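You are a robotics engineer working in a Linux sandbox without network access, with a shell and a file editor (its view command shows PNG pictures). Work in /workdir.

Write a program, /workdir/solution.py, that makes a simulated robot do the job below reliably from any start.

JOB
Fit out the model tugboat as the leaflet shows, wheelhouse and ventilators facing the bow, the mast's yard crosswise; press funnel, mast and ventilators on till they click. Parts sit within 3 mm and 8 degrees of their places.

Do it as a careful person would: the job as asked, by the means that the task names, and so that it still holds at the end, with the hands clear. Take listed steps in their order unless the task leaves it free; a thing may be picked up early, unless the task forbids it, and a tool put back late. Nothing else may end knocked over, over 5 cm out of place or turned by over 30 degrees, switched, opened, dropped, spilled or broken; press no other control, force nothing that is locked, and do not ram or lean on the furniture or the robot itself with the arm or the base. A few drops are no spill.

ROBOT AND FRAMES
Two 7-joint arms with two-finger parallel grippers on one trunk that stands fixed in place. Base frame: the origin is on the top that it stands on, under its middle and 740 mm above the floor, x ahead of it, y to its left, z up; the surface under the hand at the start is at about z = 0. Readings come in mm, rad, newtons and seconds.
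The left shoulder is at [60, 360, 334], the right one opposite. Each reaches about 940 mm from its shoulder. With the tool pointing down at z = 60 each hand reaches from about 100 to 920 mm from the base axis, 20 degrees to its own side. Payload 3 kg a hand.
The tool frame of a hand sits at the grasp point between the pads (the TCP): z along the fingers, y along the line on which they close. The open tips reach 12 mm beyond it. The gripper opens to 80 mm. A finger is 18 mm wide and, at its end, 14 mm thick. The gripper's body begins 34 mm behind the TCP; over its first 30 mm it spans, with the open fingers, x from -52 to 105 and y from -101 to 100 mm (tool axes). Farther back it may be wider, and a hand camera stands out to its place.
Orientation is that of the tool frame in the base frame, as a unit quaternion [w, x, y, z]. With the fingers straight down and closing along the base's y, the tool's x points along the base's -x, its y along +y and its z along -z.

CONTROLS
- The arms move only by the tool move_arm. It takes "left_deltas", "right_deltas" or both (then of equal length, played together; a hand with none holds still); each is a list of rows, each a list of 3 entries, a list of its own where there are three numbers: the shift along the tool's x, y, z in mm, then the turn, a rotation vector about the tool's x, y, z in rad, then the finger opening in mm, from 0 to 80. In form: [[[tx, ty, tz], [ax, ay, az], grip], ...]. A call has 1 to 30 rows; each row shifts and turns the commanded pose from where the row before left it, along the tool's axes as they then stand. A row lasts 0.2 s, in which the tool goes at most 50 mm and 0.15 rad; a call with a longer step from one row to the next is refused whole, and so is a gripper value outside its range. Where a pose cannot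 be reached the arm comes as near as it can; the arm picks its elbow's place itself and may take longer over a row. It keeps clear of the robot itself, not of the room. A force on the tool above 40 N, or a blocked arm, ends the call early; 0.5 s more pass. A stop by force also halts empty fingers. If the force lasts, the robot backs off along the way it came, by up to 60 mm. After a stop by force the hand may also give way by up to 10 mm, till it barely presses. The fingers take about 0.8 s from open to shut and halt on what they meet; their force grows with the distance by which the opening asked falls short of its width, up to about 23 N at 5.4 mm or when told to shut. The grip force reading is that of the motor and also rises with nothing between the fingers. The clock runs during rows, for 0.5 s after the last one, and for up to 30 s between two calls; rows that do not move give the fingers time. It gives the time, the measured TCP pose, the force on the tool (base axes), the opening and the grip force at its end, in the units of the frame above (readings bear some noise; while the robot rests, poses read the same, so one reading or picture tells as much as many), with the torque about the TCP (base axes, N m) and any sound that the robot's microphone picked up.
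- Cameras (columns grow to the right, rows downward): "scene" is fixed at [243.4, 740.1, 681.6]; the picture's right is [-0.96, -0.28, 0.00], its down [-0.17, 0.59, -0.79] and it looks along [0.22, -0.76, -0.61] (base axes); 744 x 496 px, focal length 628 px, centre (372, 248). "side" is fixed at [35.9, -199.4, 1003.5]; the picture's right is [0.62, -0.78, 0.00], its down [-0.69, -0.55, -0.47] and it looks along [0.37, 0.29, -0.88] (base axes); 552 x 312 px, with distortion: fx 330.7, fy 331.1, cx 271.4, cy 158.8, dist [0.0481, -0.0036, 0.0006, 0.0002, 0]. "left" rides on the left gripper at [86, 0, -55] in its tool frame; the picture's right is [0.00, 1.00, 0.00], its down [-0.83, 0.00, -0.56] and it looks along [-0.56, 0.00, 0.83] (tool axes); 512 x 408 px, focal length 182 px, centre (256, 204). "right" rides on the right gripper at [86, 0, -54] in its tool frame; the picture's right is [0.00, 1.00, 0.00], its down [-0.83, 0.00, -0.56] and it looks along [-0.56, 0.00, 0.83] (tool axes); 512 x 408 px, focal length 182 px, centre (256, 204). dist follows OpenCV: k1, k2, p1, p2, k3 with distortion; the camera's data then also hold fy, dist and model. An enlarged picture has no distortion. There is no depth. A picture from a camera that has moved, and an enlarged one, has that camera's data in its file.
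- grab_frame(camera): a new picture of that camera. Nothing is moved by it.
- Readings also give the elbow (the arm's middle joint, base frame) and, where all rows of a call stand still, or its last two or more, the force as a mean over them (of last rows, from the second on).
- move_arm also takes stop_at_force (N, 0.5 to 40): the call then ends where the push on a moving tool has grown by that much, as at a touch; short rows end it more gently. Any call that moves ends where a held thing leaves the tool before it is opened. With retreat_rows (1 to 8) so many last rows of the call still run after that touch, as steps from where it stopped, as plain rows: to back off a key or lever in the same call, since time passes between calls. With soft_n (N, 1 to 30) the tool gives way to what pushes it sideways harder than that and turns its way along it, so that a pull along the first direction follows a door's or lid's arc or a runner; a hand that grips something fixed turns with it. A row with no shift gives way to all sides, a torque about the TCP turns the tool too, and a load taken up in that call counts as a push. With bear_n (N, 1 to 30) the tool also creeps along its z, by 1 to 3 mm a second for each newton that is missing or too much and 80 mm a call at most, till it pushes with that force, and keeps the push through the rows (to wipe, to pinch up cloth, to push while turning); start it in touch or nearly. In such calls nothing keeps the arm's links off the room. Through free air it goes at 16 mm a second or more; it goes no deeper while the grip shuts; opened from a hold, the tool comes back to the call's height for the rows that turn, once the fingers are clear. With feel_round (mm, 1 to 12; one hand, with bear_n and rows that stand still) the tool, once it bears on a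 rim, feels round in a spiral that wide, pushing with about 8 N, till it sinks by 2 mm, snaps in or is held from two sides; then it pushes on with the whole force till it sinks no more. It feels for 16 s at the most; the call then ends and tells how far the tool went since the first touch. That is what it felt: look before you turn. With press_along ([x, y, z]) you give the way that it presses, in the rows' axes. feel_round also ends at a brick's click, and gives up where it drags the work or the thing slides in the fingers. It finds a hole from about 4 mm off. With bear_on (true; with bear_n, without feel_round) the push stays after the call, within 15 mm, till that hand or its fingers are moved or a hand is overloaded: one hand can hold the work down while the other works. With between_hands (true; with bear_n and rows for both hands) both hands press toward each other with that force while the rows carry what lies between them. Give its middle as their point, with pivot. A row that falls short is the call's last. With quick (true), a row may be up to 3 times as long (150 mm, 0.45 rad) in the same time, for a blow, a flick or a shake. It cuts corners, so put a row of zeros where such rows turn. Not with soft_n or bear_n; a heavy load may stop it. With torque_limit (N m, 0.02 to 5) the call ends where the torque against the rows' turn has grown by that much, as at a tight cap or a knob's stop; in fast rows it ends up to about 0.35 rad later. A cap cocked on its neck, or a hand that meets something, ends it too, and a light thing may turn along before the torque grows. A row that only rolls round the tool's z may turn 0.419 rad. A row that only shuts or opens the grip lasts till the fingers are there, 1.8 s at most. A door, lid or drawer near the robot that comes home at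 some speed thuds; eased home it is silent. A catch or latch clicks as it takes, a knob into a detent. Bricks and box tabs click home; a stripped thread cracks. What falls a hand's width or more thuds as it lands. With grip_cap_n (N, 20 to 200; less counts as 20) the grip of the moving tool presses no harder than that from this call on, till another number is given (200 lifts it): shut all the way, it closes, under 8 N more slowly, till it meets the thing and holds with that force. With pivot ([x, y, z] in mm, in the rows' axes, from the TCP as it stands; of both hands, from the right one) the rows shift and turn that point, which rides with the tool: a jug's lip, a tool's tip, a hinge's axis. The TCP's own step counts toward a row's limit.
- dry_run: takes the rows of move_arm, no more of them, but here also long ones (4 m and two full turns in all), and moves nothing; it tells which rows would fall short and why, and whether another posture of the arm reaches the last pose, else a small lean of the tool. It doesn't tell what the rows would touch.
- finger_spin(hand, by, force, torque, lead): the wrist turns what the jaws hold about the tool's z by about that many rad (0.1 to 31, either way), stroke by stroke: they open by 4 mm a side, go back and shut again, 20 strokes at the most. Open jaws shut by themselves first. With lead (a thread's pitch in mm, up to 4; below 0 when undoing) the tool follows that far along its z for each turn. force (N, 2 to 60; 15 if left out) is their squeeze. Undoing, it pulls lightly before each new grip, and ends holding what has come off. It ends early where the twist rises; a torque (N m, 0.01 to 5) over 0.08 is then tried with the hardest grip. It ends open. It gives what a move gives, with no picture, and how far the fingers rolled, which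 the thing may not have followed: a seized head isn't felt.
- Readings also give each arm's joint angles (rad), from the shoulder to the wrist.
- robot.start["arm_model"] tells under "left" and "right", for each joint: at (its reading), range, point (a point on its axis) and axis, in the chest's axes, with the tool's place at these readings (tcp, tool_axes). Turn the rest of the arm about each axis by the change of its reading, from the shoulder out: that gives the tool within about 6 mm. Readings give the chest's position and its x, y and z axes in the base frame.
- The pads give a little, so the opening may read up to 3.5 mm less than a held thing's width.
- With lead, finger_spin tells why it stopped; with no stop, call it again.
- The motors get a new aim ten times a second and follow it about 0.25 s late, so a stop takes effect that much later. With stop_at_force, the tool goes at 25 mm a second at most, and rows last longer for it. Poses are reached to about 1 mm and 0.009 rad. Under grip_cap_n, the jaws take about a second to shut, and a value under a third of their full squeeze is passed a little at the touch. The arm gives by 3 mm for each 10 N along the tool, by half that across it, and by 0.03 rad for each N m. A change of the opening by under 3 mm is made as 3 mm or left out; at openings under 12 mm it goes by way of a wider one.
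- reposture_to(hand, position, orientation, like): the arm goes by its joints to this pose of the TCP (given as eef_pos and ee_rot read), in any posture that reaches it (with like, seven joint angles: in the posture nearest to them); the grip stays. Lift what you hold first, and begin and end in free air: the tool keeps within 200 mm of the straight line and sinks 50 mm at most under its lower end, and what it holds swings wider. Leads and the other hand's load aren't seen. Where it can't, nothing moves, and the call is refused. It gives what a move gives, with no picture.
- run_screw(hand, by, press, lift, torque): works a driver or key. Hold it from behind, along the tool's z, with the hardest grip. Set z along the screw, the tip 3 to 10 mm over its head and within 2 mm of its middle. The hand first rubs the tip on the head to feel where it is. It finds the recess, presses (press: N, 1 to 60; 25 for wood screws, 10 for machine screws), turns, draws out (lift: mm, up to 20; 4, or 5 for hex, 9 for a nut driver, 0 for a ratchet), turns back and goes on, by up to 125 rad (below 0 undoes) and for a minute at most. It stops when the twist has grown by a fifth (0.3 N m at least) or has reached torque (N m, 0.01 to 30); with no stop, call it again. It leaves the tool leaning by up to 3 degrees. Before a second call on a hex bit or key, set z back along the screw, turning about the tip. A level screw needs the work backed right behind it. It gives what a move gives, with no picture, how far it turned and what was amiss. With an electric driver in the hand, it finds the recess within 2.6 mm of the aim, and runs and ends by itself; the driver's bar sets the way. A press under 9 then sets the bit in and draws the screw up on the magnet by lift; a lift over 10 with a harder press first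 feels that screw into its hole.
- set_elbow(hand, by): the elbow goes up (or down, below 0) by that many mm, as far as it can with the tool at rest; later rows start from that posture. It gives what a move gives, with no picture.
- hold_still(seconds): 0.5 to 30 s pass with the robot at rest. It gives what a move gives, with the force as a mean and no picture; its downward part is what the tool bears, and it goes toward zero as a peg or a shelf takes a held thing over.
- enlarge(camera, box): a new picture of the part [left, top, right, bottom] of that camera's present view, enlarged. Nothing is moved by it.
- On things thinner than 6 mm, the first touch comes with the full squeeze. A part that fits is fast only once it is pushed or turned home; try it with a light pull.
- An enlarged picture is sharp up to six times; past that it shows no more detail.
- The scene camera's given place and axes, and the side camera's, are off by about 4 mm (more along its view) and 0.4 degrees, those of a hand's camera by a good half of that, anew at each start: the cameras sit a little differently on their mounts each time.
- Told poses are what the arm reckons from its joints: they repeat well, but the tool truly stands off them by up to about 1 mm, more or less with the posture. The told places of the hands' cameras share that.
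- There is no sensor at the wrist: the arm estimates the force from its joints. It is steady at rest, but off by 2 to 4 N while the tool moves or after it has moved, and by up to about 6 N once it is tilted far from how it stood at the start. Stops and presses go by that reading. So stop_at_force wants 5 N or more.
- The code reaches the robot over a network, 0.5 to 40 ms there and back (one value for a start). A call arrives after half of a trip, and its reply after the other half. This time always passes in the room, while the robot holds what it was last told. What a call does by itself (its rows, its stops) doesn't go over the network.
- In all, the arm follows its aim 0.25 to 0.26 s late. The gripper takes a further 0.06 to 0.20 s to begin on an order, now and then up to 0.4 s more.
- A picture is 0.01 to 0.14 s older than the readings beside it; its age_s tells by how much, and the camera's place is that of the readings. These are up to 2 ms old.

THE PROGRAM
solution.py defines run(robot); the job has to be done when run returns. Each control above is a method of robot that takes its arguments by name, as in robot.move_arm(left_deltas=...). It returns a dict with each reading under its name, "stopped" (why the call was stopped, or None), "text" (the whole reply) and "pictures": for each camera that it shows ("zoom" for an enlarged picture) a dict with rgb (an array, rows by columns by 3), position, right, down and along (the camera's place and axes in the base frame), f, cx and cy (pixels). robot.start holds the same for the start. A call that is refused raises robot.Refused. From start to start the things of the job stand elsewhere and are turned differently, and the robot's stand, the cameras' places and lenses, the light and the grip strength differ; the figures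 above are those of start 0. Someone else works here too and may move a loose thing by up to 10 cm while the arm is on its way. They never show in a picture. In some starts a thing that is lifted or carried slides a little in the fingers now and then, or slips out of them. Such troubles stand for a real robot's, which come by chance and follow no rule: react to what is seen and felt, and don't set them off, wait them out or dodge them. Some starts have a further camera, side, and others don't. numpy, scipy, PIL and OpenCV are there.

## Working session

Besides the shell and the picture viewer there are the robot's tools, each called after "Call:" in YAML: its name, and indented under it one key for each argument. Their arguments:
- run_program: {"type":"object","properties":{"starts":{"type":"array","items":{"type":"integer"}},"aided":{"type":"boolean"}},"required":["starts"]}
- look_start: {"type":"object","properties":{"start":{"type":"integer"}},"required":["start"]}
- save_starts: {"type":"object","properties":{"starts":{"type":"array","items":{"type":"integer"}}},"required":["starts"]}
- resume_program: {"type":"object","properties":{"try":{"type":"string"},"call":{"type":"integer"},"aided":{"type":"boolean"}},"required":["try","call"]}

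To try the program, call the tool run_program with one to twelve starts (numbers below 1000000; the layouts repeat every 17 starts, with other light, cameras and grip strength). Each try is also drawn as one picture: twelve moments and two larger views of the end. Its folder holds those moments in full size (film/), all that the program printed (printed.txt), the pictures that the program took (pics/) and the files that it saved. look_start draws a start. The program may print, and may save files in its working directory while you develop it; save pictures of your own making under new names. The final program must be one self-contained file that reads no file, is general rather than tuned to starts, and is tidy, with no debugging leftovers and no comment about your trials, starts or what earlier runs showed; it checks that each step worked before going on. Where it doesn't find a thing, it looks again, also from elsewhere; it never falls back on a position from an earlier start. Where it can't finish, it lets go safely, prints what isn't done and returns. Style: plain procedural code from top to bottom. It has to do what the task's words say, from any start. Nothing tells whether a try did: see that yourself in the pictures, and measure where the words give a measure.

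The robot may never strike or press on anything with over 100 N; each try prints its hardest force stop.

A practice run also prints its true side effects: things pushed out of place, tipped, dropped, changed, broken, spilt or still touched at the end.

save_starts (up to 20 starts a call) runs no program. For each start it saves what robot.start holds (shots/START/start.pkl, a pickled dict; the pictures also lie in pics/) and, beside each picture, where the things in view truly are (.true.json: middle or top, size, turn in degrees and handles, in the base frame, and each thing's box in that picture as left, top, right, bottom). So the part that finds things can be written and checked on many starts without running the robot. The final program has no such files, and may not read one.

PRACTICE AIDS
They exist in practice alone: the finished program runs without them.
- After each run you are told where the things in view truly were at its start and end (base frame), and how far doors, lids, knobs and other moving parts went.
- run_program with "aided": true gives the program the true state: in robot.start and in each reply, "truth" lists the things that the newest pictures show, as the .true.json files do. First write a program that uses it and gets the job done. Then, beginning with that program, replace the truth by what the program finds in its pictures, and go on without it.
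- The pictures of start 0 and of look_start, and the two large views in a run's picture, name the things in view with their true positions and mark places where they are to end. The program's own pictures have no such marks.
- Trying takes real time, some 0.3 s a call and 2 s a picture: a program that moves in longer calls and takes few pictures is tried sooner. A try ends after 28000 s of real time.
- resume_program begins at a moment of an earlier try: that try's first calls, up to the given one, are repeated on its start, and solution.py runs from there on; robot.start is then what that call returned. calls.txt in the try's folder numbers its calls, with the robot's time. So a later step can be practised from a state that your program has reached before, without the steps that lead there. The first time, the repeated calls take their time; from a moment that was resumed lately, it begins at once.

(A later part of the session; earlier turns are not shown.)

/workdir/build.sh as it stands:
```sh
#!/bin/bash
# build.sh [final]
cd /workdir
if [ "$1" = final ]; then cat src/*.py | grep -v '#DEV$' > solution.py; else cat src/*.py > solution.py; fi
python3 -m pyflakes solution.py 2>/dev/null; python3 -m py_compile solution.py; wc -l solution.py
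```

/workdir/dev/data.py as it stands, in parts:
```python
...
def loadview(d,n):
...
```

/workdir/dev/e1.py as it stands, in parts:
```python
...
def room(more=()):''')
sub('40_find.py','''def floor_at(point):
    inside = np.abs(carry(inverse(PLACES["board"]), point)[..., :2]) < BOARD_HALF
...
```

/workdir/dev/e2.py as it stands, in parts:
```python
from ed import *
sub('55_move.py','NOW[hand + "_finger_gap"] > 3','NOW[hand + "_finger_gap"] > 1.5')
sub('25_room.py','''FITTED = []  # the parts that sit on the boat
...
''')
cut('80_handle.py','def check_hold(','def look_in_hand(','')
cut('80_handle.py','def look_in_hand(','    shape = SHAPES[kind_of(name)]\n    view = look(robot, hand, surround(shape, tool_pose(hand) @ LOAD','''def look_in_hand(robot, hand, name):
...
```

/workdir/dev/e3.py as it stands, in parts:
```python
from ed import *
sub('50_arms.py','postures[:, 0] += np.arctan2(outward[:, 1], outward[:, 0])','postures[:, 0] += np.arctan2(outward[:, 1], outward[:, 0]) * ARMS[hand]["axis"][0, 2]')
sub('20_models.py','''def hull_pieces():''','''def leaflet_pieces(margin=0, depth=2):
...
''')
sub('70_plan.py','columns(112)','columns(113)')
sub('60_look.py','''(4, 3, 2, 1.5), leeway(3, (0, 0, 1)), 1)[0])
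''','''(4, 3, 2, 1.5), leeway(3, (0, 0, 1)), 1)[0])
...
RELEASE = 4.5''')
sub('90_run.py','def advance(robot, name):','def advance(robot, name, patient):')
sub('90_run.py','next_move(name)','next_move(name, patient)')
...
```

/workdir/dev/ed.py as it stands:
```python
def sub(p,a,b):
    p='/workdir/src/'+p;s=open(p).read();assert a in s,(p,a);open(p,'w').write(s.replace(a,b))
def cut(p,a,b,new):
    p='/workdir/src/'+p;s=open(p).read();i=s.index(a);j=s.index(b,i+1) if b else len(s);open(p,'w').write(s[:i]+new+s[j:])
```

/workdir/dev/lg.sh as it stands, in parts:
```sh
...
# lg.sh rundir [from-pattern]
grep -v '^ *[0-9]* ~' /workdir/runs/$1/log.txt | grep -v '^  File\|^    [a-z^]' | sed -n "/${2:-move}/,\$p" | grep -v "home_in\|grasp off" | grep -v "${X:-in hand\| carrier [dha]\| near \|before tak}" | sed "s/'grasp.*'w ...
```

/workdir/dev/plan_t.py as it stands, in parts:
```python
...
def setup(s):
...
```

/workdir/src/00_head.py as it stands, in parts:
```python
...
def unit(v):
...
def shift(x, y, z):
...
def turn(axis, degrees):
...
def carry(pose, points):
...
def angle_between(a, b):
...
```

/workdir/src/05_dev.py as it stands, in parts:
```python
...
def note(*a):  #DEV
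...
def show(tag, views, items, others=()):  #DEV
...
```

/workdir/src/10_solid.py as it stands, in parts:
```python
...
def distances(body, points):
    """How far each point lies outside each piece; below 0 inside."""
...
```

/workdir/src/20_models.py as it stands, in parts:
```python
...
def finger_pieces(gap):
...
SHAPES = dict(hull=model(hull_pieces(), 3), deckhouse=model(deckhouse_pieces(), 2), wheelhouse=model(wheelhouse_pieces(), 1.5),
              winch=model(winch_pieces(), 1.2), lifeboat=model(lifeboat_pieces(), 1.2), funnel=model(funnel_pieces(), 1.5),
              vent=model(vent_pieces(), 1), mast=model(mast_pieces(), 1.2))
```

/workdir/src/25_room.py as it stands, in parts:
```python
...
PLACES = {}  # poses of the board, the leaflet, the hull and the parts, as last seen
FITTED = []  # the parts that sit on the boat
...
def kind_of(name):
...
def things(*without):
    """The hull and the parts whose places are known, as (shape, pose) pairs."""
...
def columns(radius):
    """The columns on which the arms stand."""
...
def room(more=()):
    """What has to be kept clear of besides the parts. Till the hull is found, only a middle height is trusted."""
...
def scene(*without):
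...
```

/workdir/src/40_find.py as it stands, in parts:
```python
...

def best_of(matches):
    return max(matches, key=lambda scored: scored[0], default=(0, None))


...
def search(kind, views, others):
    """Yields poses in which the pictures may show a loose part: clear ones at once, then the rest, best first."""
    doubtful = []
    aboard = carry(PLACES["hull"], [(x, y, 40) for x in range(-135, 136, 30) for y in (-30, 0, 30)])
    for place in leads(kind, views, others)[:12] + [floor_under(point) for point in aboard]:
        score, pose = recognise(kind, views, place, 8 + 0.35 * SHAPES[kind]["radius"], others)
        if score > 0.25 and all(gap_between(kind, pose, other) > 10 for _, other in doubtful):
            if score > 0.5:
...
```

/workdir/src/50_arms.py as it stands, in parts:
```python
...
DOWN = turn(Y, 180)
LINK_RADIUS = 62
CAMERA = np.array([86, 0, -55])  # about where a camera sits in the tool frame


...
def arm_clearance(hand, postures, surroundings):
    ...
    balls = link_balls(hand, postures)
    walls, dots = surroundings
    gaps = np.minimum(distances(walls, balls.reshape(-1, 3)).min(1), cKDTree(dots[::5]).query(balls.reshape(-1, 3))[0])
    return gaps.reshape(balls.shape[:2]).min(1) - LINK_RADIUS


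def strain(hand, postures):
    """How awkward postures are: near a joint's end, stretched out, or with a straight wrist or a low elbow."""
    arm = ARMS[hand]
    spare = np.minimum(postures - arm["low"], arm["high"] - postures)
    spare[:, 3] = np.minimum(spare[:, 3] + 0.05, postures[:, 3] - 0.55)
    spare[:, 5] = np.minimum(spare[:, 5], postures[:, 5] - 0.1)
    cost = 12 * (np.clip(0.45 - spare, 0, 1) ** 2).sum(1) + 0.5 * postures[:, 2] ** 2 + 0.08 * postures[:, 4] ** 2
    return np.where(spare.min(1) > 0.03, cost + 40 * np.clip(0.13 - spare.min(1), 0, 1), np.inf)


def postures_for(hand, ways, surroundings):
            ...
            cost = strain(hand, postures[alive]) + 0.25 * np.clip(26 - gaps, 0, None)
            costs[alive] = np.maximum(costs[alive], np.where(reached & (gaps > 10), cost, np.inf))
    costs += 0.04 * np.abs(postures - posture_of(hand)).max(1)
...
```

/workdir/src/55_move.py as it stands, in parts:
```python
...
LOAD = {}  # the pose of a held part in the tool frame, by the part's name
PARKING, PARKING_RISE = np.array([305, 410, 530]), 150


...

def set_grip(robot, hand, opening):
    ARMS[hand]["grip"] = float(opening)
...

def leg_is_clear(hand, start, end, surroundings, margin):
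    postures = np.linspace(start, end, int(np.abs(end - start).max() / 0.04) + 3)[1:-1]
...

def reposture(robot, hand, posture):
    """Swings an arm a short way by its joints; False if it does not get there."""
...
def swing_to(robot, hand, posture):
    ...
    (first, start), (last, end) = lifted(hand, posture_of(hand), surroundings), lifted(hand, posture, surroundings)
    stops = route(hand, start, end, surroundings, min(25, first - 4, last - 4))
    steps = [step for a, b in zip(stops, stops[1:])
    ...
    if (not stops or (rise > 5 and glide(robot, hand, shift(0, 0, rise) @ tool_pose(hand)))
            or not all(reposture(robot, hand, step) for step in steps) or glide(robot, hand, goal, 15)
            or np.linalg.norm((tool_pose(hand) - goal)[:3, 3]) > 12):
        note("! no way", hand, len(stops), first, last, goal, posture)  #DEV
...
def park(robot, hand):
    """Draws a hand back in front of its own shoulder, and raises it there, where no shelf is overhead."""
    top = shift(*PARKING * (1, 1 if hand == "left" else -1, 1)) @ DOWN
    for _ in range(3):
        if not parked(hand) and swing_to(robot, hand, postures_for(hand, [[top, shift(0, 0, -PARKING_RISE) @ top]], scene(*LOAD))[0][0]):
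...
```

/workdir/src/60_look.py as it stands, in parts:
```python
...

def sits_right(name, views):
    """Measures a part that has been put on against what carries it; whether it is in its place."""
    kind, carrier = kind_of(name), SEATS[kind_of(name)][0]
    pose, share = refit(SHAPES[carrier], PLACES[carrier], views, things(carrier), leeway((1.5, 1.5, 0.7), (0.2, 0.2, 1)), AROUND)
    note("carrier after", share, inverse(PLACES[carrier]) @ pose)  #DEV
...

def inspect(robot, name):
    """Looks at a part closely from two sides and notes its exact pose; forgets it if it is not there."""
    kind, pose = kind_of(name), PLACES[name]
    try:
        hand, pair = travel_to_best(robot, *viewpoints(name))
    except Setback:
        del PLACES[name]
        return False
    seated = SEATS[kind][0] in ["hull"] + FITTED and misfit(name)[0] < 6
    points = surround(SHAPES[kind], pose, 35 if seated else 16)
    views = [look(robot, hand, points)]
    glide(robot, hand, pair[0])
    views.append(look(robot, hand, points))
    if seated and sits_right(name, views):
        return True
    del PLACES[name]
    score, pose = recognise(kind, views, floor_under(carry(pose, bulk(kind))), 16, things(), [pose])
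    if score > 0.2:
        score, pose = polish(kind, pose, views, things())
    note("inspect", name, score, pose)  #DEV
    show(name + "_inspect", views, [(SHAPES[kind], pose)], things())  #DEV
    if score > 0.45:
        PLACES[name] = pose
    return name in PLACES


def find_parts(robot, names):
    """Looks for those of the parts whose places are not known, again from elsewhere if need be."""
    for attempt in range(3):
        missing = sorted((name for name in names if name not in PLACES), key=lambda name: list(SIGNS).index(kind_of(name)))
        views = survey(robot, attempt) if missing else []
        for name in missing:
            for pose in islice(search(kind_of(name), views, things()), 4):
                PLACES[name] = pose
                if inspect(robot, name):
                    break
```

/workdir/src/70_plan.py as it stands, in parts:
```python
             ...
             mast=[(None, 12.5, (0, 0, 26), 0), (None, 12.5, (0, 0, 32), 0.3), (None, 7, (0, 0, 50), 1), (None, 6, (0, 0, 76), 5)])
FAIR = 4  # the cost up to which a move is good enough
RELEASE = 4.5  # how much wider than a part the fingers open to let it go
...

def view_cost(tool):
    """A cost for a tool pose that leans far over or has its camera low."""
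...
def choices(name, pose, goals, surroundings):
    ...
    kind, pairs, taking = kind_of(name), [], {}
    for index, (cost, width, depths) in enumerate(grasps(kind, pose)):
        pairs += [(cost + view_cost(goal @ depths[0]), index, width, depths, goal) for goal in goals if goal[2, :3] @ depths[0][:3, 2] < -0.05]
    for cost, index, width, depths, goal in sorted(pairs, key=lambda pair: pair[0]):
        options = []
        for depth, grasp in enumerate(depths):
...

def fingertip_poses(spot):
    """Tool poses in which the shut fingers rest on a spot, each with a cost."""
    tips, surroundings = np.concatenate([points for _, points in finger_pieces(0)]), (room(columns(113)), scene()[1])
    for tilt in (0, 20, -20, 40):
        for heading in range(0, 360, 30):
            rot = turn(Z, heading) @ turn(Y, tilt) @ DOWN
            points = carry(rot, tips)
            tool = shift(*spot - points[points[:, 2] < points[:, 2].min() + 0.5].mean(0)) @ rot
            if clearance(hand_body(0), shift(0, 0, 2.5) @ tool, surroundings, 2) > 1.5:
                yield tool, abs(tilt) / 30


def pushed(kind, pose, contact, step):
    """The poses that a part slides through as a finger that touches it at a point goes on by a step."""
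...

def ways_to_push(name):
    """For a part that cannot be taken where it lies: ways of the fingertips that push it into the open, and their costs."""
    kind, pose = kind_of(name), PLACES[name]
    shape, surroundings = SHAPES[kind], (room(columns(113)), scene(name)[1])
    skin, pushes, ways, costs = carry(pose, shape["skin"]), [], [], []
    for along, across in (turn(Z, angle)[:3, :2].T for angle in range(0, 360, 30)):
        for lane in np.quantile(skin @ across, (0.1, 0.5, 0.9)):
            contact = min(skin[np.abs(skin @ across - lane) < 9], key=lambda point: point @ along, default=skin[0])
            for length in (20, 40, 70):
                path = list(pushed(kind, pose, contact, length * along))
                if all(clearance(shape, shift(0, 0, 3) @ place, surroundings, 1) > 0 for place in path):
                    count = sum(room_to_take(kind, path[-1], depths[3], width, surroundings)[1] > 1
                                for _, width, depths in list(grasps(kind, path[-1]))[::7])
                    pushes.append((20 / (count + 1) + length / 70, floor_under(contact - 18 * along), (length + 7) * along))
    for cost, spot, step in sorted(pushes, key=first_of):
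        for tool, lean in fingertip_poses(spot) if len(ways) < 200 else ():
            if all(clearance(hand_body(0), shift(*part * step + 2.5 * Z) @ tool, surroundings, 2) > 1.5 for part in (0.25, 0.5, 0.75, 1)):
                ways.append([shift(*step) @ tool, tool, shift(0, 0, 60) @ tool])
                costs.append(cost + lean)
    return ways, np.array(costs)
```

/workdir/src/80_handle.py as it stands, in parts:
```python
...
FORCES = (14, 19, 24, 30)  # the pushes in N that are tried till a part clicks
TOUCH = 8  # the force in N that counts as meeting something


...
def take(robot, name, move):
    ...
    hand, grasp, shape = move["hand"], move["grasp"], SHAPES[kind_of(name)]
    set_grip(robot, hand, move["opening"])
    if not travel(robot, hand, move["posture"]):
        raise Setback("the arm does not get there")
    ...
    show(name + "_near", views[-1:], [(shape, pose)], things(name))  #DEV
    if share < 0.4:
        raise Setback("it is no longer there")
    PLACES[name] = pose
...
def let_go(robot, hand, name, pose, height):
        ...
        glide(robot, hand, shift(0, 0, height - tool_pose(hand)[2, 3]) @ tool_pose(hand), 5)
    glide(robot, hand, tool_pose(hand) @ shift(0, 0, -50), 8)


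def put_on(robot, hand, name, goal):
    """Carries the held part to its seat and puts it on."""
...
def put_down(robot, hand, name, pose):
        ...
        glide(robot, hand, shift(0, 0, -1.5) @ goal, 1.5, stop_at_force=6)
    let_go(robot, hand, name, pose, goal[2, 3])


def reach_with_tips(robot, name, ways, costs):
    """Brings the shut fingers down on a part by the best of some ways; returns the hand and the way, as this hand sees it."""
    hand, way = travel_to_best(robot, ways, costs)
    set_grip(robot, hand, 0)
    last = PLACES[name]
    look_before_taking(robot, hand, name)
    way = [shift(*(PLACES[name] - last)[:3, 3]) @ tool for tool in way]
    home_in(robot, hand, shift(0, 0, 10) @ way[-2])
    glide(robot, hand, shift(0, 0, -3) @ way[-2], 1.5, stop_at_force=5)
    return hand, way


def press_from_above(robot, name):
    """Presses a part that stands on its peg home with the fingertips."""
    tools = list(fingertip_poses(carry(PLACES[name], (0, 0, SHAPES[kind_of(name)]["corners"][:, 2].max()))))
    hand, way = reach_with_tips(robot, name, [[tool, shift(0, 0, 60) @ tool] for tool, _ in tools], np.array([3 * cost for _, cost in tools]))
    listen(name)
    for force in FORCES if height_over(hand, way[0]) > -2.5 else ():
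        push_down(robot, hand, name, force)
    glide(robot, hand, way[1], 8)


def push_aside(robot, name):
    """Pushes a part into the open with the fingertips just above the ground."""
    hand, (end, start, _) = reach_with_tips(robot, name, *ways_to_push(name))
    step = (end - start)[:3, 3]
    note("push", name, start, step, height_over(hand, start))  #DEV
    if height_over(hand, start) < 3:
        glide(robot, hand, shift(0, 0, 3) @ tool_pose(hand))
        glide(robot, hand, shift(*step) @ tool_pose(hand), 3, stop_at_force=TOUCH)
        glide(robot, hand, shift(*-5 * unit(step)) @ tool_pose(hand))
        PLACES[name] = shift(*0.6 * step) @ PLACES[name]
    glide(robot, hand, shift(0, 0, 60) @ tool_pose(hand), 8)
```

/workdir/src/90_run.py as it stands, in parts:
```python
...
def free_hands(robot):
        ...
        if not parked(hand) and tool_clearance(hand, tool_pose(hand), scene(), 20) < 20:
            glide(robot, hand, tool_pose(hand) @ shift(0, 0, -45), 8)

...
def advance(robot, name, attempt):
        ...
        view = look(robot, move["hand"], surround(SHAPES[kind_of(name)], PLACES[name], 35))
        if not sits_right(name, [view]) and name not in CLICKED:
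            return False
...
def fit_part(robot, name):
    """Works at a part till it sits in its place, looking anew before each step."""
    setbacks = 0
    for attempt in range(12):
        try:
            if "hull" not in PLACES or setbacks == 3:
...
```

```bash
cd /workdir && export OMP_NUM_THREADS=1 OPENBLAS_NUM_THREADS=1 && python - <<'E'
import sys; sys.path.insert(0,'dev')
from ed import *
# --- push planner
cut('70_plan.py','def fingertip_poses','def pushed','''def fingertip_poses(spot):
    """Tool poses in which the shut fingers rest on a spot, each with a cost."""
    tips, surroundings = np.concatenate([points for _, points in finger_pieces(0)]), (room(columns(113)), scene()[1])
    for tilt in (0, 20, -20, 40):
        for heading in range(0, 360, 30):
            rot = turn(Z, heading) @ turn(Y, tilt) @ DOWN
            points = carry(rot, tips)
            tool = shift(*spot - points[points[:, 2] < points[:, 2].min() + 0.5].mean(0)) @ rot
            if clearance(hand_body(0, 70), shift(0, 0, 2.5) @ tool, surroundings, 2) > 1.5:
                yield tool, abs(tilt) / 30


''')
cut('70_plan.py','def ways_to_push',None,'''def ways_to_push(name):
    """For a part that cannot be taken where it lies: ways of the fingertips that push it into the open, and their costs."""
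    kind, pose, target = kind_of(name), PLACES[name], carry(PLACES["board"], (-105, 0, 0)) * (1, 0, 0)
    shape, surroundings = SHAPES[kind], (room(columns(113)), scene(name)[1])
    skin, pushes, ways, costs = carry(pose, shape["skin"]), [], [], []
    for along, across in (turn(Z, angle)[:3, :2].T for angle in range(0, 360, 15)):
        for lane in np.quantile(skin @ across, (0.1, 0.5, 0.9)):
            contact = min(skin[np.abs(skin @ across - lane) < 9], key=lambda point: point @ along, default=skin[0])
            for length in (25, 70):
                path = list(pushed(kind, pose, contact, length * along))
                if all(clearance(shape, shift(0, 0, 5) @ place, surroundings, 1) > 0 for place in path):
                    count = sum(room_to_take(kind, path[-1], depths[3], width, surroundings)[1] > 1
                                for _, width, depths in list(grasps(kind, path[-1]))[::7])
                    cost = 8 / (count + 1) + np.linalg.norm(carry(path[-1], bulk(kind)) - target) / 15
                    pushes.append((cost, floor_under(contact - 18 * along), (length + 7) * along))
    for cost, spot, step in sorted(pushes, key=first_of):
        for tool, lean in fingertip_poses(spot) if len(ways) < 200 else ():
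            if all(clearance(hand_body(0, 70), shift(*part * step + 2.5 * Z) @ tool, surroundings, 2) > 1.5 for part in (0.25, 0.5, 0.75, 1)):
                ways.append([shift(*step) @ tool, tool, tool @ shift(0, 0, -70)])
                costs.append(cost + lean)
    return ways, np.array(costs)
''')
cut('80_handle.py','def reach_with_tips',None,'''def reach_with_tips(robot, name, ways, costs):
    """Brings the shut fingers down by the best of some ways; returns the hand and the way, as this hand sees it."""
    for hand in HANDS:
        set_grip(robot, hand, 0)
    hand, way = travel_to_best(robot, ways, costs)
    last = PLACES[name]
    look_before_taking(robot, hand, name)
    way = [shift(*(PLACES[name] - last)[:3, 3]) @ tool for tool in way]
    if not glide(robot, hand, shift(0, 0, 5) @ way[-2], 3, stop_at_force=TOUCH):
        glide(robot, hand, shift(0, 0, -2) @ way[-2], 1, stop_at_force=5)
    return hand, way


def press_from_above(robot, name):
    """Presses a part that stands on its peg home with the fingertips."""
    tools = list(fingertip_poses(carry(PLACES[name], (0, 0, SHAPES[kind_of(name)]["corners"][:, 2].max()))))
    hand, way = reach_with_tips(robot, name, [[tool, tool @ shift(0, 0, -70)] for tool, _ in tools], np.array([3 * cost for _, cost in tools]))
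    listen(name)
    for force in FORCES if -1.8 < height_over(hand, way[0]) < 4 else ():
        push_down(robot, hand, name, force)
    glide(robot, hand, shift(0, 0, 5) @ way[0])
    glide(robot, hand, way[1], 8)


def push_aside(robot, name):
    """Pushes a part into the open with the fingertips just above the ground."""
    hand, (end, start, _) = reach_with_tips(robot, name, *ways_to_push(name))
    step = (end - start)[:3, 3]
    note("push", name, start, step, height_over(hand, start))  #DEV
    if height_over(hand, start) < 3.5:
        glide(robot, hand, shift(0, 0, 3) @ tool_pose(hand))
        glide(robot, hand, shift(*step) @ tool_pose(hand), 3, stop_at_force=TOUCH)
        glide(robot, hand, shift(*-5 * unit(step)) @ tool_pose(hand))
        PLACES[name] = shift(*0.6 * step) @ PLACES[name]
    draw_back(robot, hand, 70)
''')
sub('55_move.py','def set_grip','''def draw_back(robot, hand, length):
    glide(robot, hand, tool_pose(hand) @ shift(0, 0, -length), 5, stop_at_force=BUMP)


def set_grip''')
sub('55_move.py','''PARKING, PARKING_RISE = np.array([305, 410, 530]), 150
''','''TOUCH, BUMP = 8, 15  # the forces in N that end a feeling move and an ordinary one
''')
sub('80_handle.py','TOUCH = 8  # the force in N that counts as meeting something\n','')
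sub('50_arms.py','LINK_RADIUS = 62\n','LINK_RADIUS = 62\nPARKING, PARKING_RISE = np.array([305, 410, 530]), 150\n')
sub('50_arms.py','''    walls, dots = surroundings
    gaps = np.minimum(distances(walls, balls.reshape(-1, 3)).min(1), cKDTree(dots[::5]).query(balls.reshape(-1, 3))[0])
    return gaps.reshape(balls.shape[:2]).min(1) - LINK_RADIUS
''','''    walls, dots = surroundings
    gaps = np.minimum(distances(walls, balls.reshape(-1, 3)).min(1), cKDTree(dots[::5]).query(balls.reshape(-1, 3))[0])
    return gaps.reshape(balls.shape[:2]).min(1) - LINK_RADIUS


def parking(hand):
    return shift(*PARKING * (1, 1 if hand == "left" else -1, 1)) @ DOWN


def near_other_hand(hand, postures):
    """Whether the links come near to where the other hand waits."""
    offsets = link_balls(hand, postures) - parking(HANDS[hand == "left"])[:3, 3]
    return np.linalg.norm(np.minimum(offsets, (np.inf, np.inf, 0)), axis=2).min(1) < 190
''')
sub('50_arms.py','''            costs[alive] = np.maximum(costs[alive], np.where(reached & (gaps > 10), cost, np.inf))''',
'''            free = reached & (gaps > 10) & ~near_other_hand(hand, postures[alive])
            costs[alive] = np.maximum(costs[alive], np.where(free, cost, np.inf))''')
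sub('55_move.py','''    top = shift(*PARKING * (1, 1 if hand == "left" else -1, 1)) @ DOWN
''','''    top = parking(hand)
''')
sub('80_handle.py','''    glide(robot, hand, tool_pose(hand) @ shift(0, 0, -50), 8)


def put_on''','''    draw_back(robot, hand, 50)


def put_on''')
sub('90_run.py','glide(robot, hand, tool_pose(hand) @ shift(0, 0, -45), 8)','draw_back(robot, hand, 45)')
sub('80_handle.py','let_go(robot, hand, name, pose, goal[2, 3])','let_go(robot, hand, name, pose, goal[2, 3] + 4)')
# --- routes
cut('55_move.py','def leg_is_clear','def reposture','''def leg_is_clear(hand, end, via, surroundings, margin):
    """Whether the arm swings freely between a posture with so much room round it and one in the open."""
    postures = np.linspace(end, via, int(np.abs(via - end).max() / 0.04) + 3)
    tools = forward(hand, postures)[0]
    margins = np.minimum(25, margin - 4 + 0.2 * np.linalg.norm(tools[:, :3, 3] - tools[0, :3, 3], axis=1))
    gaps = arm_clearance(hand, postures, surroundings)
    return gaps.min() > min(gaps[0] - 2, 12) and all(
        tool_clearance(hand, tools[k], surroundings, margins[k]) >= margins[k] for k in np.random.permutation(len(tools)))


def route(hand, start, end, surroundings, margins):
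    """Postures between which the arm can swing straight from start to end; none if there is no free way."""
    middle, arm = (start + end) / 2, ARMS[hand]
    raised = [middle - rise * np.array((0, 1, 0, 0.2, 0, -1.2, 0)) for rise in (0, 0.1, -0.1, 0.25, 0.45)]
    others = raised[1] + np.random.normal(size=(600, 7)) * np.outer(np.linspace(0.05, 0.6, 600), (1, 1, 1, 1, 2, 1, 2))
    for via in np.clip(np.r_[raised, others], arm["low"] + 0.1, arm["high"] - 0.1):
        if all(leg_is_clear(hand, posture, via, surroundings, margin) for posture, margin in zip((start, end), margins)):
            return [start, end] if (via == middle).all() else [start, via, end]
    return []


''')
sub('55_move.py','stops = route(hand, start, end, surroundings, min(25, first - 4, last - 4))','stops = route(hand, start, end, surroundings, (first, last)) if last > 5 else []')
sub('55_move.py','''for step in steps) or glide(robot, hand, goal, 15)
            or np.linalg.norm''','''for step in steps)
            or glide(robot, hand, goal, 10, stop_at_force=BUMP) or np.linalg.norm''')
# --- false finds
sub('40_find.py','def best_of(','''def possible(kind, pose, others):
    """Whether a part can be in a pose: not inside the furniture, and not where its twin is."""
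    middle = carry(pose, bulk(kind))
    twins = [carry(place, bulk(kind)) for body, place in others if body is SHAPES[kind]]
    return distances(room(), middle[None]).min() > -3 and all(np.linalg.norm((twin - middle)[:2]) > 12 for twin in twins)


def best_of(''')
cut('40_find.py','        if score > 0.25 and all(gap_between','\n\n\n' if False else None,'''        if score > 0.25 and possible(kind, pose, others):
            found.append((score, pose))
            if score > 0.5 and is_new(kind, pose, offered):
                yield pose
    yield from (pose for _, pose in sorted(found, key=lambda scored: -scored[0]) if is_new(kind, pose, offered))


def is_new(kind, pose, known):
    """Whether a pose lies apart from the known ones; it is known from then on."""
    known.append(carry(pose, bulk(kind)))
    return all(np.linalg.norm(known[-1] - other) > 10 for other in known[:-1])


''')
sub('40_find.py','    doubtful = []\n','    found, offered = [], []\n')
cut('60_look.py','def inspect(',None,'''def inspect(robot, name):
    """Looks at a part closely from two sides and notes its exact pose, or forgets it; returns how sure that is."""
    kind, pose = kind_of(name), PLACES[name]
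    try:
        hand, pair = travel_to_best(robot, *viewpoints(name))
    except Setback:
        del PLACES[name]
        return 0
    seated = SEATS[kind][0] in ["hull"] + FITTED and misfit(name)[0] < 6
    points = surround(SHAPES[kind], pose, 35 if seated else 16)
    views = [look(robot, hand, points)]
    glide(robot, hand, pair[0])
    views.append(look(robot, hand, points))
    if seated and sits_right(name, views, AROUND):
        return 1
    del PLACES[name]
    score, pose = recognise(kind, views, floor_under(carry(pose, bulk(kind))), 16, things(), [pose])
    if score > 0.2:
        score, pose = polish(kind, pose, views, things())
    note("inspect", name, score, pose)  #DEV
    show(name + "_inspect", views, [(SHAPES[kind], pose)], things())  #DEV
    if score < 0.45 or not possible(kind, pose, things()):
        return 0
    PLACES[name] = pose
    return score


def find_parts(robot, names):
    """Looks for those of the parts whose places are not known, again from elsewhere if need be."""
    for attempt in range(3):
        missing = sorted((name for name in names if name not in PLACES), key=lambda name: list(SIGNS).index(kind_of(name)))
        views = survey(robot, attempt) if missing else []
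        for name in missing:
            found = []
            for pose in islice(search(kind_of(name), views, things()), 4):
                PLACES[name] = pose
                found.append((inspect(robot, name), PLACES.pop(name, None)))
                if found[-1][0] > 0.56:
                    break
            if best_of(found)[0]:
                PLACES[name] = best_of(found)[1]
''')
sub('60_look.py','def sits_right(name, views):','def sits_right(name, views, shifts):')
sub('60_look.py','leeway((1.5, 1.5, 0.7), (0.2, 0.2, 1)), AROUND)','leeway((1.5, 1.5, 0.7), (0.2, 0.2, 1)), shifts)')
sub('90_run.py','sits_right(name, [view])','sits_right(name, [view], AROUND[:1])')
# --- taking
sub('80_handle.py','''    if share < 0.4:
        raise Setback("it is no longer there")''','''    if min(share, fit(shape, pose, views[1:], things(name), (0.6,), leeway(0.3, 0.3), 0.2)[1]) < 0.35:
        raise Setback("it is no longer there")''')
sub('80_handle.py','''    set_grip(robot, hand, move["opening"])
    if not travel''','''    TRIED.append(PLACES[name] @ grasp)
    set_grip(robot, hand, move["opening"])
    if not travel''')
sub('70_plan.py','''FAIR = 4 ''','''TRIED = []  # the tool poses in which a hand has gone for a part
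FAIR = 4 ''')
sub('70_plan.py','''    for index, (cost, width, depths) in enumerate(grasps(kind, pose)):
''','''    for index, (cost, width, depths) in enumerate(grasps(kind, pose)):
        tool = pose @ depths[2]
        cost += 2 * sum(np.linalg.norm((tool - old)[:3, 3]) < 8 and abs(tool[:3, 1] @ old[:3, 1]) > 0.9 for old in TRIED)
''')
E
./build.sh; cd dev; cat > t4.py <<'E'
from data import *
from plan_t import setup
import time
for run,n,name in [a.split(':') for a in sys.argv[1:]]:
    setup(int(run.split('start')[1])%17);PLACES.clear();PLACES.update(loadview('../runs/'+run,int(n))['places']);t=time.time()
    W,C=ways_to_push(name);print(name,carry(PLACES[name],bulk(kind_of(name))).round(),len(W),'%.0fs'%(time.time()-t))
    for h in HANDS if W else ():
        q,c=postures_for(h,W,scene())
        for i in np.argsort(c+C)[:2]: print(' ',h,'%.1f %.1f'%(C[i],c[i]),W[i][1][:3,3].round(),round(angle_between(W[i][1][:3,2],-Z)),(W[i][0]-W[i][1])[:3,3].round())
E
ls ../runs/020_start9/*vent?_take* ../runs/020_start12/*mast_take* ../runs/020_start5/*mast_take*| xargs -n1 basename | tr '\n' ' '
```

```text
1756 solution.py
s168_mast_take.jpg s185_mast_take.jpg s203_mast_take.jpg s223_mast_take.jpg s227_mast_take.jpg s231_mast_take.jpg s251_mast_take.jpg s258_mast_take.jpg s150_mast_take.jpg s167_mast_take.jpg s170_mast_take.jpg s187_mast_take.jpg s190_mast_take.jpg s083_vent1_take.jpg s086_vent1_take.jpg s093_vent1_take.jpg s106_vent2_take.jpg s109_vent2_take.jpg 
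```

```bash
cd /workdir && export OMP_NUM_THREADS=1 OPENBLAS_NUM_THREADS=1 && python - <<'E'
import sys; sys.path.insert(0,'dev')
from ed import *
sub('90_run.py','''    setbacks = 0
    for attempt''','''    setbacks = 0
    TRIED.clear()
    for attempt''')
E
./build.sh; cd dev; grep "move mast\|push mast\|inspect mast" ../runs/020_start5/log.txt | cut -c1-100; (python t4.py "020_start9:83:vent 1" "020_start9:106:vent 2" "020_start9:109:vent 2" & python t4.py 020_start12:168:mast 020_start5:150:mast; wait)
```

```text
1757 solution.py
 378 inspect mast 0.77 [238.6 -437.5 16.8|-75.1 -65.8 -67.2]
1299 inspect mast 0.75 [238.6 -437.8 16.8|-75.0 -65.8 -67.3]
1303 move mast None
1357 push mast [226.3 -392.3 22.2|-0.0 -140.0 -0.0] [ 38.5  -66.68   0.  ] 2.09
1379 inspect mast 0.19 [235.2 -437.9 14.0|2.8 87.8 3.4]
1427 inspect mast 0.76 [241.5 -441.7 16.9|-74.6 -67.0 -68.3]
1430 move mast None
1482 push mast [229.4 -396.1 22.2|-0.0 -140.0 -0.0] [ 23.5 -40.7   0. ] 2.09
1503 inspect mast 0.71 [244.9 -445.7 16.2|-74.2 -66.3 -67.2]
1507 move mast None
1552 push mast [215.5 -332.2 22.5|-177.3 0.0 31.3] [ 23.5 -40.7   0. ] 1.23
1563 inspect mast 0.10 [300.7 -443.0 9.8|-114.6 -4.5 118.2]
1618 inspect mast 0.70 [199.3 -436.3 16.8|-94.7 -53.8 -94.3]
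1622 move mast None
1682 push mast [218.1 -374.7 22.5|166.5 44.6 -29.4] [ 23.5 -40.7   0. ] 1.23
1704 inspect mast 0.67 [204.3 -447.3 16.3|-110.5 -28.8 -104.9]
1708 move mast {'cost': '3.67', 'grasp': '[8.3 -0.5 29.5|-3.4 -113.0 -2.3]', 'width': '12.50', 'open
vent 1 [276.  -9.  15.] 47 20s
  left 7.2 0.3 [290. -46.  22.] 40 [-20.  74.   0.]
  left 7.2 0.3 [290. -46.  22.] 40 [-20.  74.   0.]
  right 7.2 0.4 [290. -46.  22.] 40 [-20.  74.   0.]
  right 7.2 0.4 [290. -46.  22.] 40 [-20.  74.   0.]
vent 2 [152. 201.  10.] 205 11s
  left 14.6 0.7 [187. 222.  22.] 40 [-67. -39.   0.]
  left 14.6 0.7 [187. 222.  22.] 40 [-67. -39.   0.]
  right 13.2 0.3 [186. 224.  21.] 0 [-67. -39.   0.]
  right 13.2 0.3 [186. 224.  21.] 0 [-67. -39.   0.]
vent 2 [142. 209.   6.] 91 12s
  left 23.7 1.0 [111. 202.  13.] 40 [31. -8.  0.]
  left 23.3 1.6 [114. 207.  13.] 40 [ 28. -16.   0.]
  right 22.2 0.4 [119. 221.  13.] 20 [ 23. -23.   0.]
  right 22.7 0.3 [166. 214.  21.] 0 [-31.  -8.   0.]
mast [  90. -170.   10.] 200 23s
  left 11.3 0.4 [  92. -194.   12.] 0 [ 0. 32.  0.]
  left 11.8 0.3 [ 152. -217.   21.] 0 [ 0. 77.  0.]
  right 14.3 0.9 [ 152. -216.   22.] 40 [ 0. 32.  0.]
  right 13.1 2.6 [ 152. -215.   22.] 40 [ 0. 77.  0.]
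mast [ 240. -406.   16.] 148 29s
  left 32.1 2.3 [ 271. -362.   22.] 20 [-38.  67.   0.]
  left 34.4 0.3 [ 280. -357.   21.] 0 [-23.  23.   0.]
  right 31.2 1.1 [ 224. -375.   22.] 40 [ 67. -39.   0.]
  right 31.4 1.0 [ 216. -423.   22.] 40 [ 74. -20.   0.]
```

```bash
cd /workdir && grep -A4 " push mast\| push vent" runs/020_start5/log.txt runs/020_start9/log.txt -h | sed "s/row [0-9]* ([a-z]* hand): //; s/the force on the tool changed.*/touch/" | cut -c1-140 | grep -v "^--" | awk 'NR%5!=0'
```

```text
1357 push mast [226.3 -392.3 22.2|-0.0 -140.0 -0.0] [ 38.5  -66.68   0.  ] 2.09
1358 ~ mov r t925.0 [226.2 -392.4 27.2|0.1 -140.0 -0.1] F [-0.8  1.9  1.3] g 0.00   
1359 ! mov r t926.9 [232.7 -405.4 28.2|0.3 -140.0 -0.1] F [0.2 0.8 0.8] g 0.00 {'stop_at_force': 8} touch
1360 ~ mov r t927.6 [230.7 -400.5 27.4|0.1 -140.0 -0.1] F [1.5 0.9 1.7] g 0.00   
1482 push mast [229.4 -396.1 22.2|-0.0 -140.0 -0.0] [ 23.5 -40.7   0. ] 2.09
1482 ~ mov r t1040.7 [229.6 -396.4 27.0|-0.0 -139.8 0.1] F [0.  1.6 1.6] g 0.00   
1484 ! mov r t1042.7 [236.1 -408.9 27.8|-0.0 -139.8 0.1] F [0.5 1.6 2.2] g 0.00 {'stop_at_force': 8} touch
1484 ~ mov r t1043.4 [233.8 -404.7 26.8|-0.0 -139.8 0.1] F [1.9 1.2 2.1] g 0.00   
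1552 push mast [215.5 -332.2 22.5|-177.3 0.0 31.3] [ 23.5 -40.7   0. ] 1.23
1553 ~ mov l t1107.0 [215.1 -332.3 27.2|177.3 0.0 -31.3] F [ 1.3  1.6 -1.3] g 0.00   
1555 ! mov l t1110.1 [231.7 -360.2 27.3|-177.1 -0.0 31.3] F [2.2 0.7 0.9] g 0.00 {'stop_at_force': 8} touch
1555 ~ mov l t1110.8 [229.1 -355.4 25.8|177.3 0.0 -31.3] F [2.6 0.6 0.2] g 0.00   
1682 push mast [218.1 -374.7 22.5|166.5 44.6 -29.4] [ 23.5 -40.7   0. ] 1.23
1683 ~ mov l t1214.0 [218.1 -375.5 26.5|166.6 44.9 -28.9] F [ 1.5  1.8 -1.2] g 0.00   
1687 ! mov l t1217.5 [236.4 -407.6 28.0|166.6 44.9 -28.9] F [1.9 1.2 1.2] g 0.00 {'stop_at_force': 8} touch
1688 ~ mov l t1218.2 [233.5 -402.0 26.2|166.6 44.9 -28.9] F [2.3 0.3 0. ] g 0.00   
 870 push vent 1 [295.5 -41.7 22.2|169.1 -0.0 61.6] [-23.5  40.7   0. ] 2.39
 871 ~ mov r t546.9 [295.5 -41.0 27.3|-169.0 0.4 -61.5] F [-1.3 -3.1 -0.2] g 0.00   
 875 ~ mov r t550.6 [273.2 -0.7 27.4|-169.0 0.5 -61.5] F [-0.6 -3.2 -0.1] g 0.00 {'stop_at_force': 8}  
 875 ~ mov r t551.4 [275.4 -4.7 27.3|-168.9 0.2 -61.5] F [-1.6 -2.8 -1. ] g 0.00   
1070 push vent 2 [186.9 194.7 21.0|-155.9 90.0 0.0] [-23.38  13.5    0.  ] 0.50
1071 ~ mov r t695.1 [187.9 194.9 24.1|155.5 -90.0 0.2] F [ 2.3 -1.5  0.9] g 0.00   
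1073 ~ mov r t697.5 [164.0 207.9 24.4|155.5 -90.0 0.2] F [1.  0.  1.2] g 0.00 {'stop_at_force': 8}  
1074 ~ mov r t698.2 [168.1 205.3 24.1|155.5 -90.0 0.2] F [0.  0.  0.2] g 0.00   
1136 push vent 2 [147.0 177.3 13.5|-166.5 44.6 29.4] [-23.5  40.7   0. ] 1.23
1136 ~ mov r t740.8 [147.7 177.0 18.0|-166.2 44.4 29.5] F [ 0.8 -0.2  1.4] g 0.00   
1141 ~ mov r t744.5 [123.8 219.1 18.7|-166.0 44.5 29.3] F [ 2.3 -0.4  4.1] g 0.00 {'stop_at_force': 8}  
1141 ~ mov r t745.3 [126.6 214.7 17.8|-166.2 44.4 29.5] F [0.9 0.5 0.9] g 0.00   
```

```bash
cd /workdir && python dev/m.py 4 300 runs/020_start5/s150_mast_take.jpg runs/020_start5/s167_mast_take.jpg runs/020_start5/s170_mast_take.jpg runs/020_start5/s187_mast_take.jpg
```

```text
(no output)
```

View /tmp/m.png

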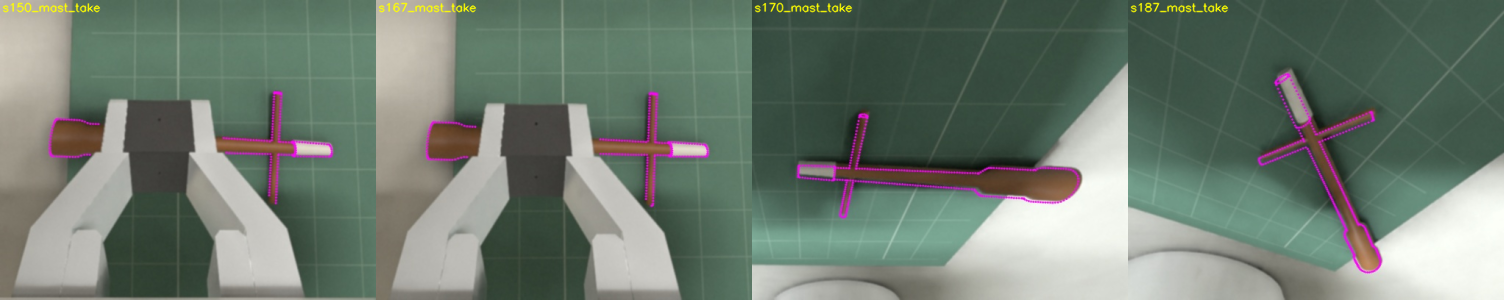

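```bash
cd /workdir && export OMP_NUM_THREADS=1 OPENBLAS_NUM_THREADS=1 && python - <<'E'
import sys; sys.path.insert(0,'dev')
from ed import *
sub('70_plan.py','cost = 8 / (count + 1) + np.linalg.norm(carry(path[-1], bulk(kind)) - target) / 15','cost = 12 / (count + 1) + np.linalg.norm(carry(path[-1], bulk(kind)) - target) / 25')
sub('70_plan.py','costs.append(cost + lean)','costs.append(cost + lean + 5 * abs(tool[:3, 2] @ unit(step)))  # a sloping face wedges the part')
sub('80_handle.py','''        glide(robot, hand, shift(0, 0, 3) @ tool_pose(hand))
        glide(robot, hand, shift(*step) @ tool_pose(hand), 3, stop_at_force=TOUCH)''','''        glide(robot, hand, shift(0, 0, 1.5) @ tool_pose(hand))
        glide(robot, hand, shift(*step) @ tool_pose(hand), 3, stop_at_force=BUMP)''')
E
./build.sh; cd dev; (python t4.py "020_start9:83:vent 1" "020_start9:106:vent 2" "020_start9:109:vent 2" & python t4.py 020_start12:168:mast 020_start5:150:mast; wait) | awk '/^[vm]/{print;n=0;next} {n++; if(n%2==1) print}'
```

```text
1757 solution.py
vent 1 [276.  -9.  15.] 47 19s
  left 7.5 0.3 [290. -46.  22.] 40 [-20.  74.   0.]
  right 7.5 0.4 [290. -46.  22.] 40 [-20.  74.   0.]
vent 2 [152. 201.  10.] 205 11s
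  left 10.1 0.7 [187. 222.  22.] 40 [-67. -39.   0.]
  right 8.7 0.3 [186. 224.  21.] 0 [-67. -39.   0.]
vent 2 [142. 209.   6.] 91 12s
  left 23.0 0.9 [167. 213.  22.] 40 [-31.  -8.   0.]
  right 20.8 0.3 [166. 214.  21.] 0 [-31.  -8.   0.]
mast [  90. -170.   10.] 200 22s
  left 7.5 0.4 [  92. -194.   12.] 0 [ 0. 32.  0.]
  right 11.0 2.5 [ 171. -201.   22.] 40 [-74.  20.   0.]
mast [ 240. -406.   16.] 148 29s
  left 20.7 3.3 [ 209. -326.   22.] 20 [ 39. -67.   0.]
  right 22.0 0.9 [ 226. -392.   22.] 40 [ 38. -67.   0.]
```

```bash
cd /workdir && export OMP_NUM_THREADS=1 OPENBLAS_NUM_THREADS=1 && python - <<'E'
import sys; sys.path.insert(0,'dev')
from ed import *
sub('70_plan.py','costs.append(cost + lean + 5 * abs(tool[:3, 2] @ unit(step)))','costs.append(cost + 2 * times_tried(tool) + 2 * lean + 5 * abs(tool[:3, 2] @ unit(step)))')
sub('70_plan.py','''        tool = pose @ depths[2]
        cost += 2 * sum(np.linalg.norm((tool - old)[:3, 3]) < 8 and abs(tool[:3, 1] @ old[:3, 1]) > 0.9 for old in TRIED)
''','''        cost += 2 * times_tried(pose @ depths[2])
''')
sub('70_plan.py','def view_cost','''def times_tried(tool):
    return sum(np.linalg.norm((tool - old)[:3, 3]) < 9 and abs(tool[:3, 1] @ old[:3, 1]) > 0.9 for old in TRIED)


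def view_cost''')
sub('80_handle.py','''    hand, way = travel_to_best(robot, ways, costs)
    last''','''    hand, way = travel_to_best(robot, ways, costs)
    TRIED.append(way[-2])
    last''')
E
./build.sh; cat > dev/sm.sh <<'E'
#!/bin/bash
# sm.sh runprefix : compact summary of anomalies
for d in /workdir/runs/$1_start*; do echo "== $(basename $d) $(tail -1 $d/log.txt | awk '{print $1}')s: moves $(grep -c ' move ' $d/log.txt) surveys $(grep -c ' leaflet ' $d/log.txt) noway $(grep -c 'no way' $d/log.txt) pushes $(grep -c ' push ' $d/log.txt) feel $(grep -c 'feel_round' $d/log.txt) bumps $(grep ' ! ' $d/log.txt | grep -c "stop_at_force': 15")";
grep "SETBACK\|passed its limit\|blocked\|Traceback" $d/log.txt | sed "s/row [0-9]* ([a-z]* hand): //; s/(the readings.*after//; s/F \[.*\] g/g/" | cut -c1-150 | head -${N:-6}; done
E
chmod +x dev/sm.sh
```

```text
1761 solution.py
```

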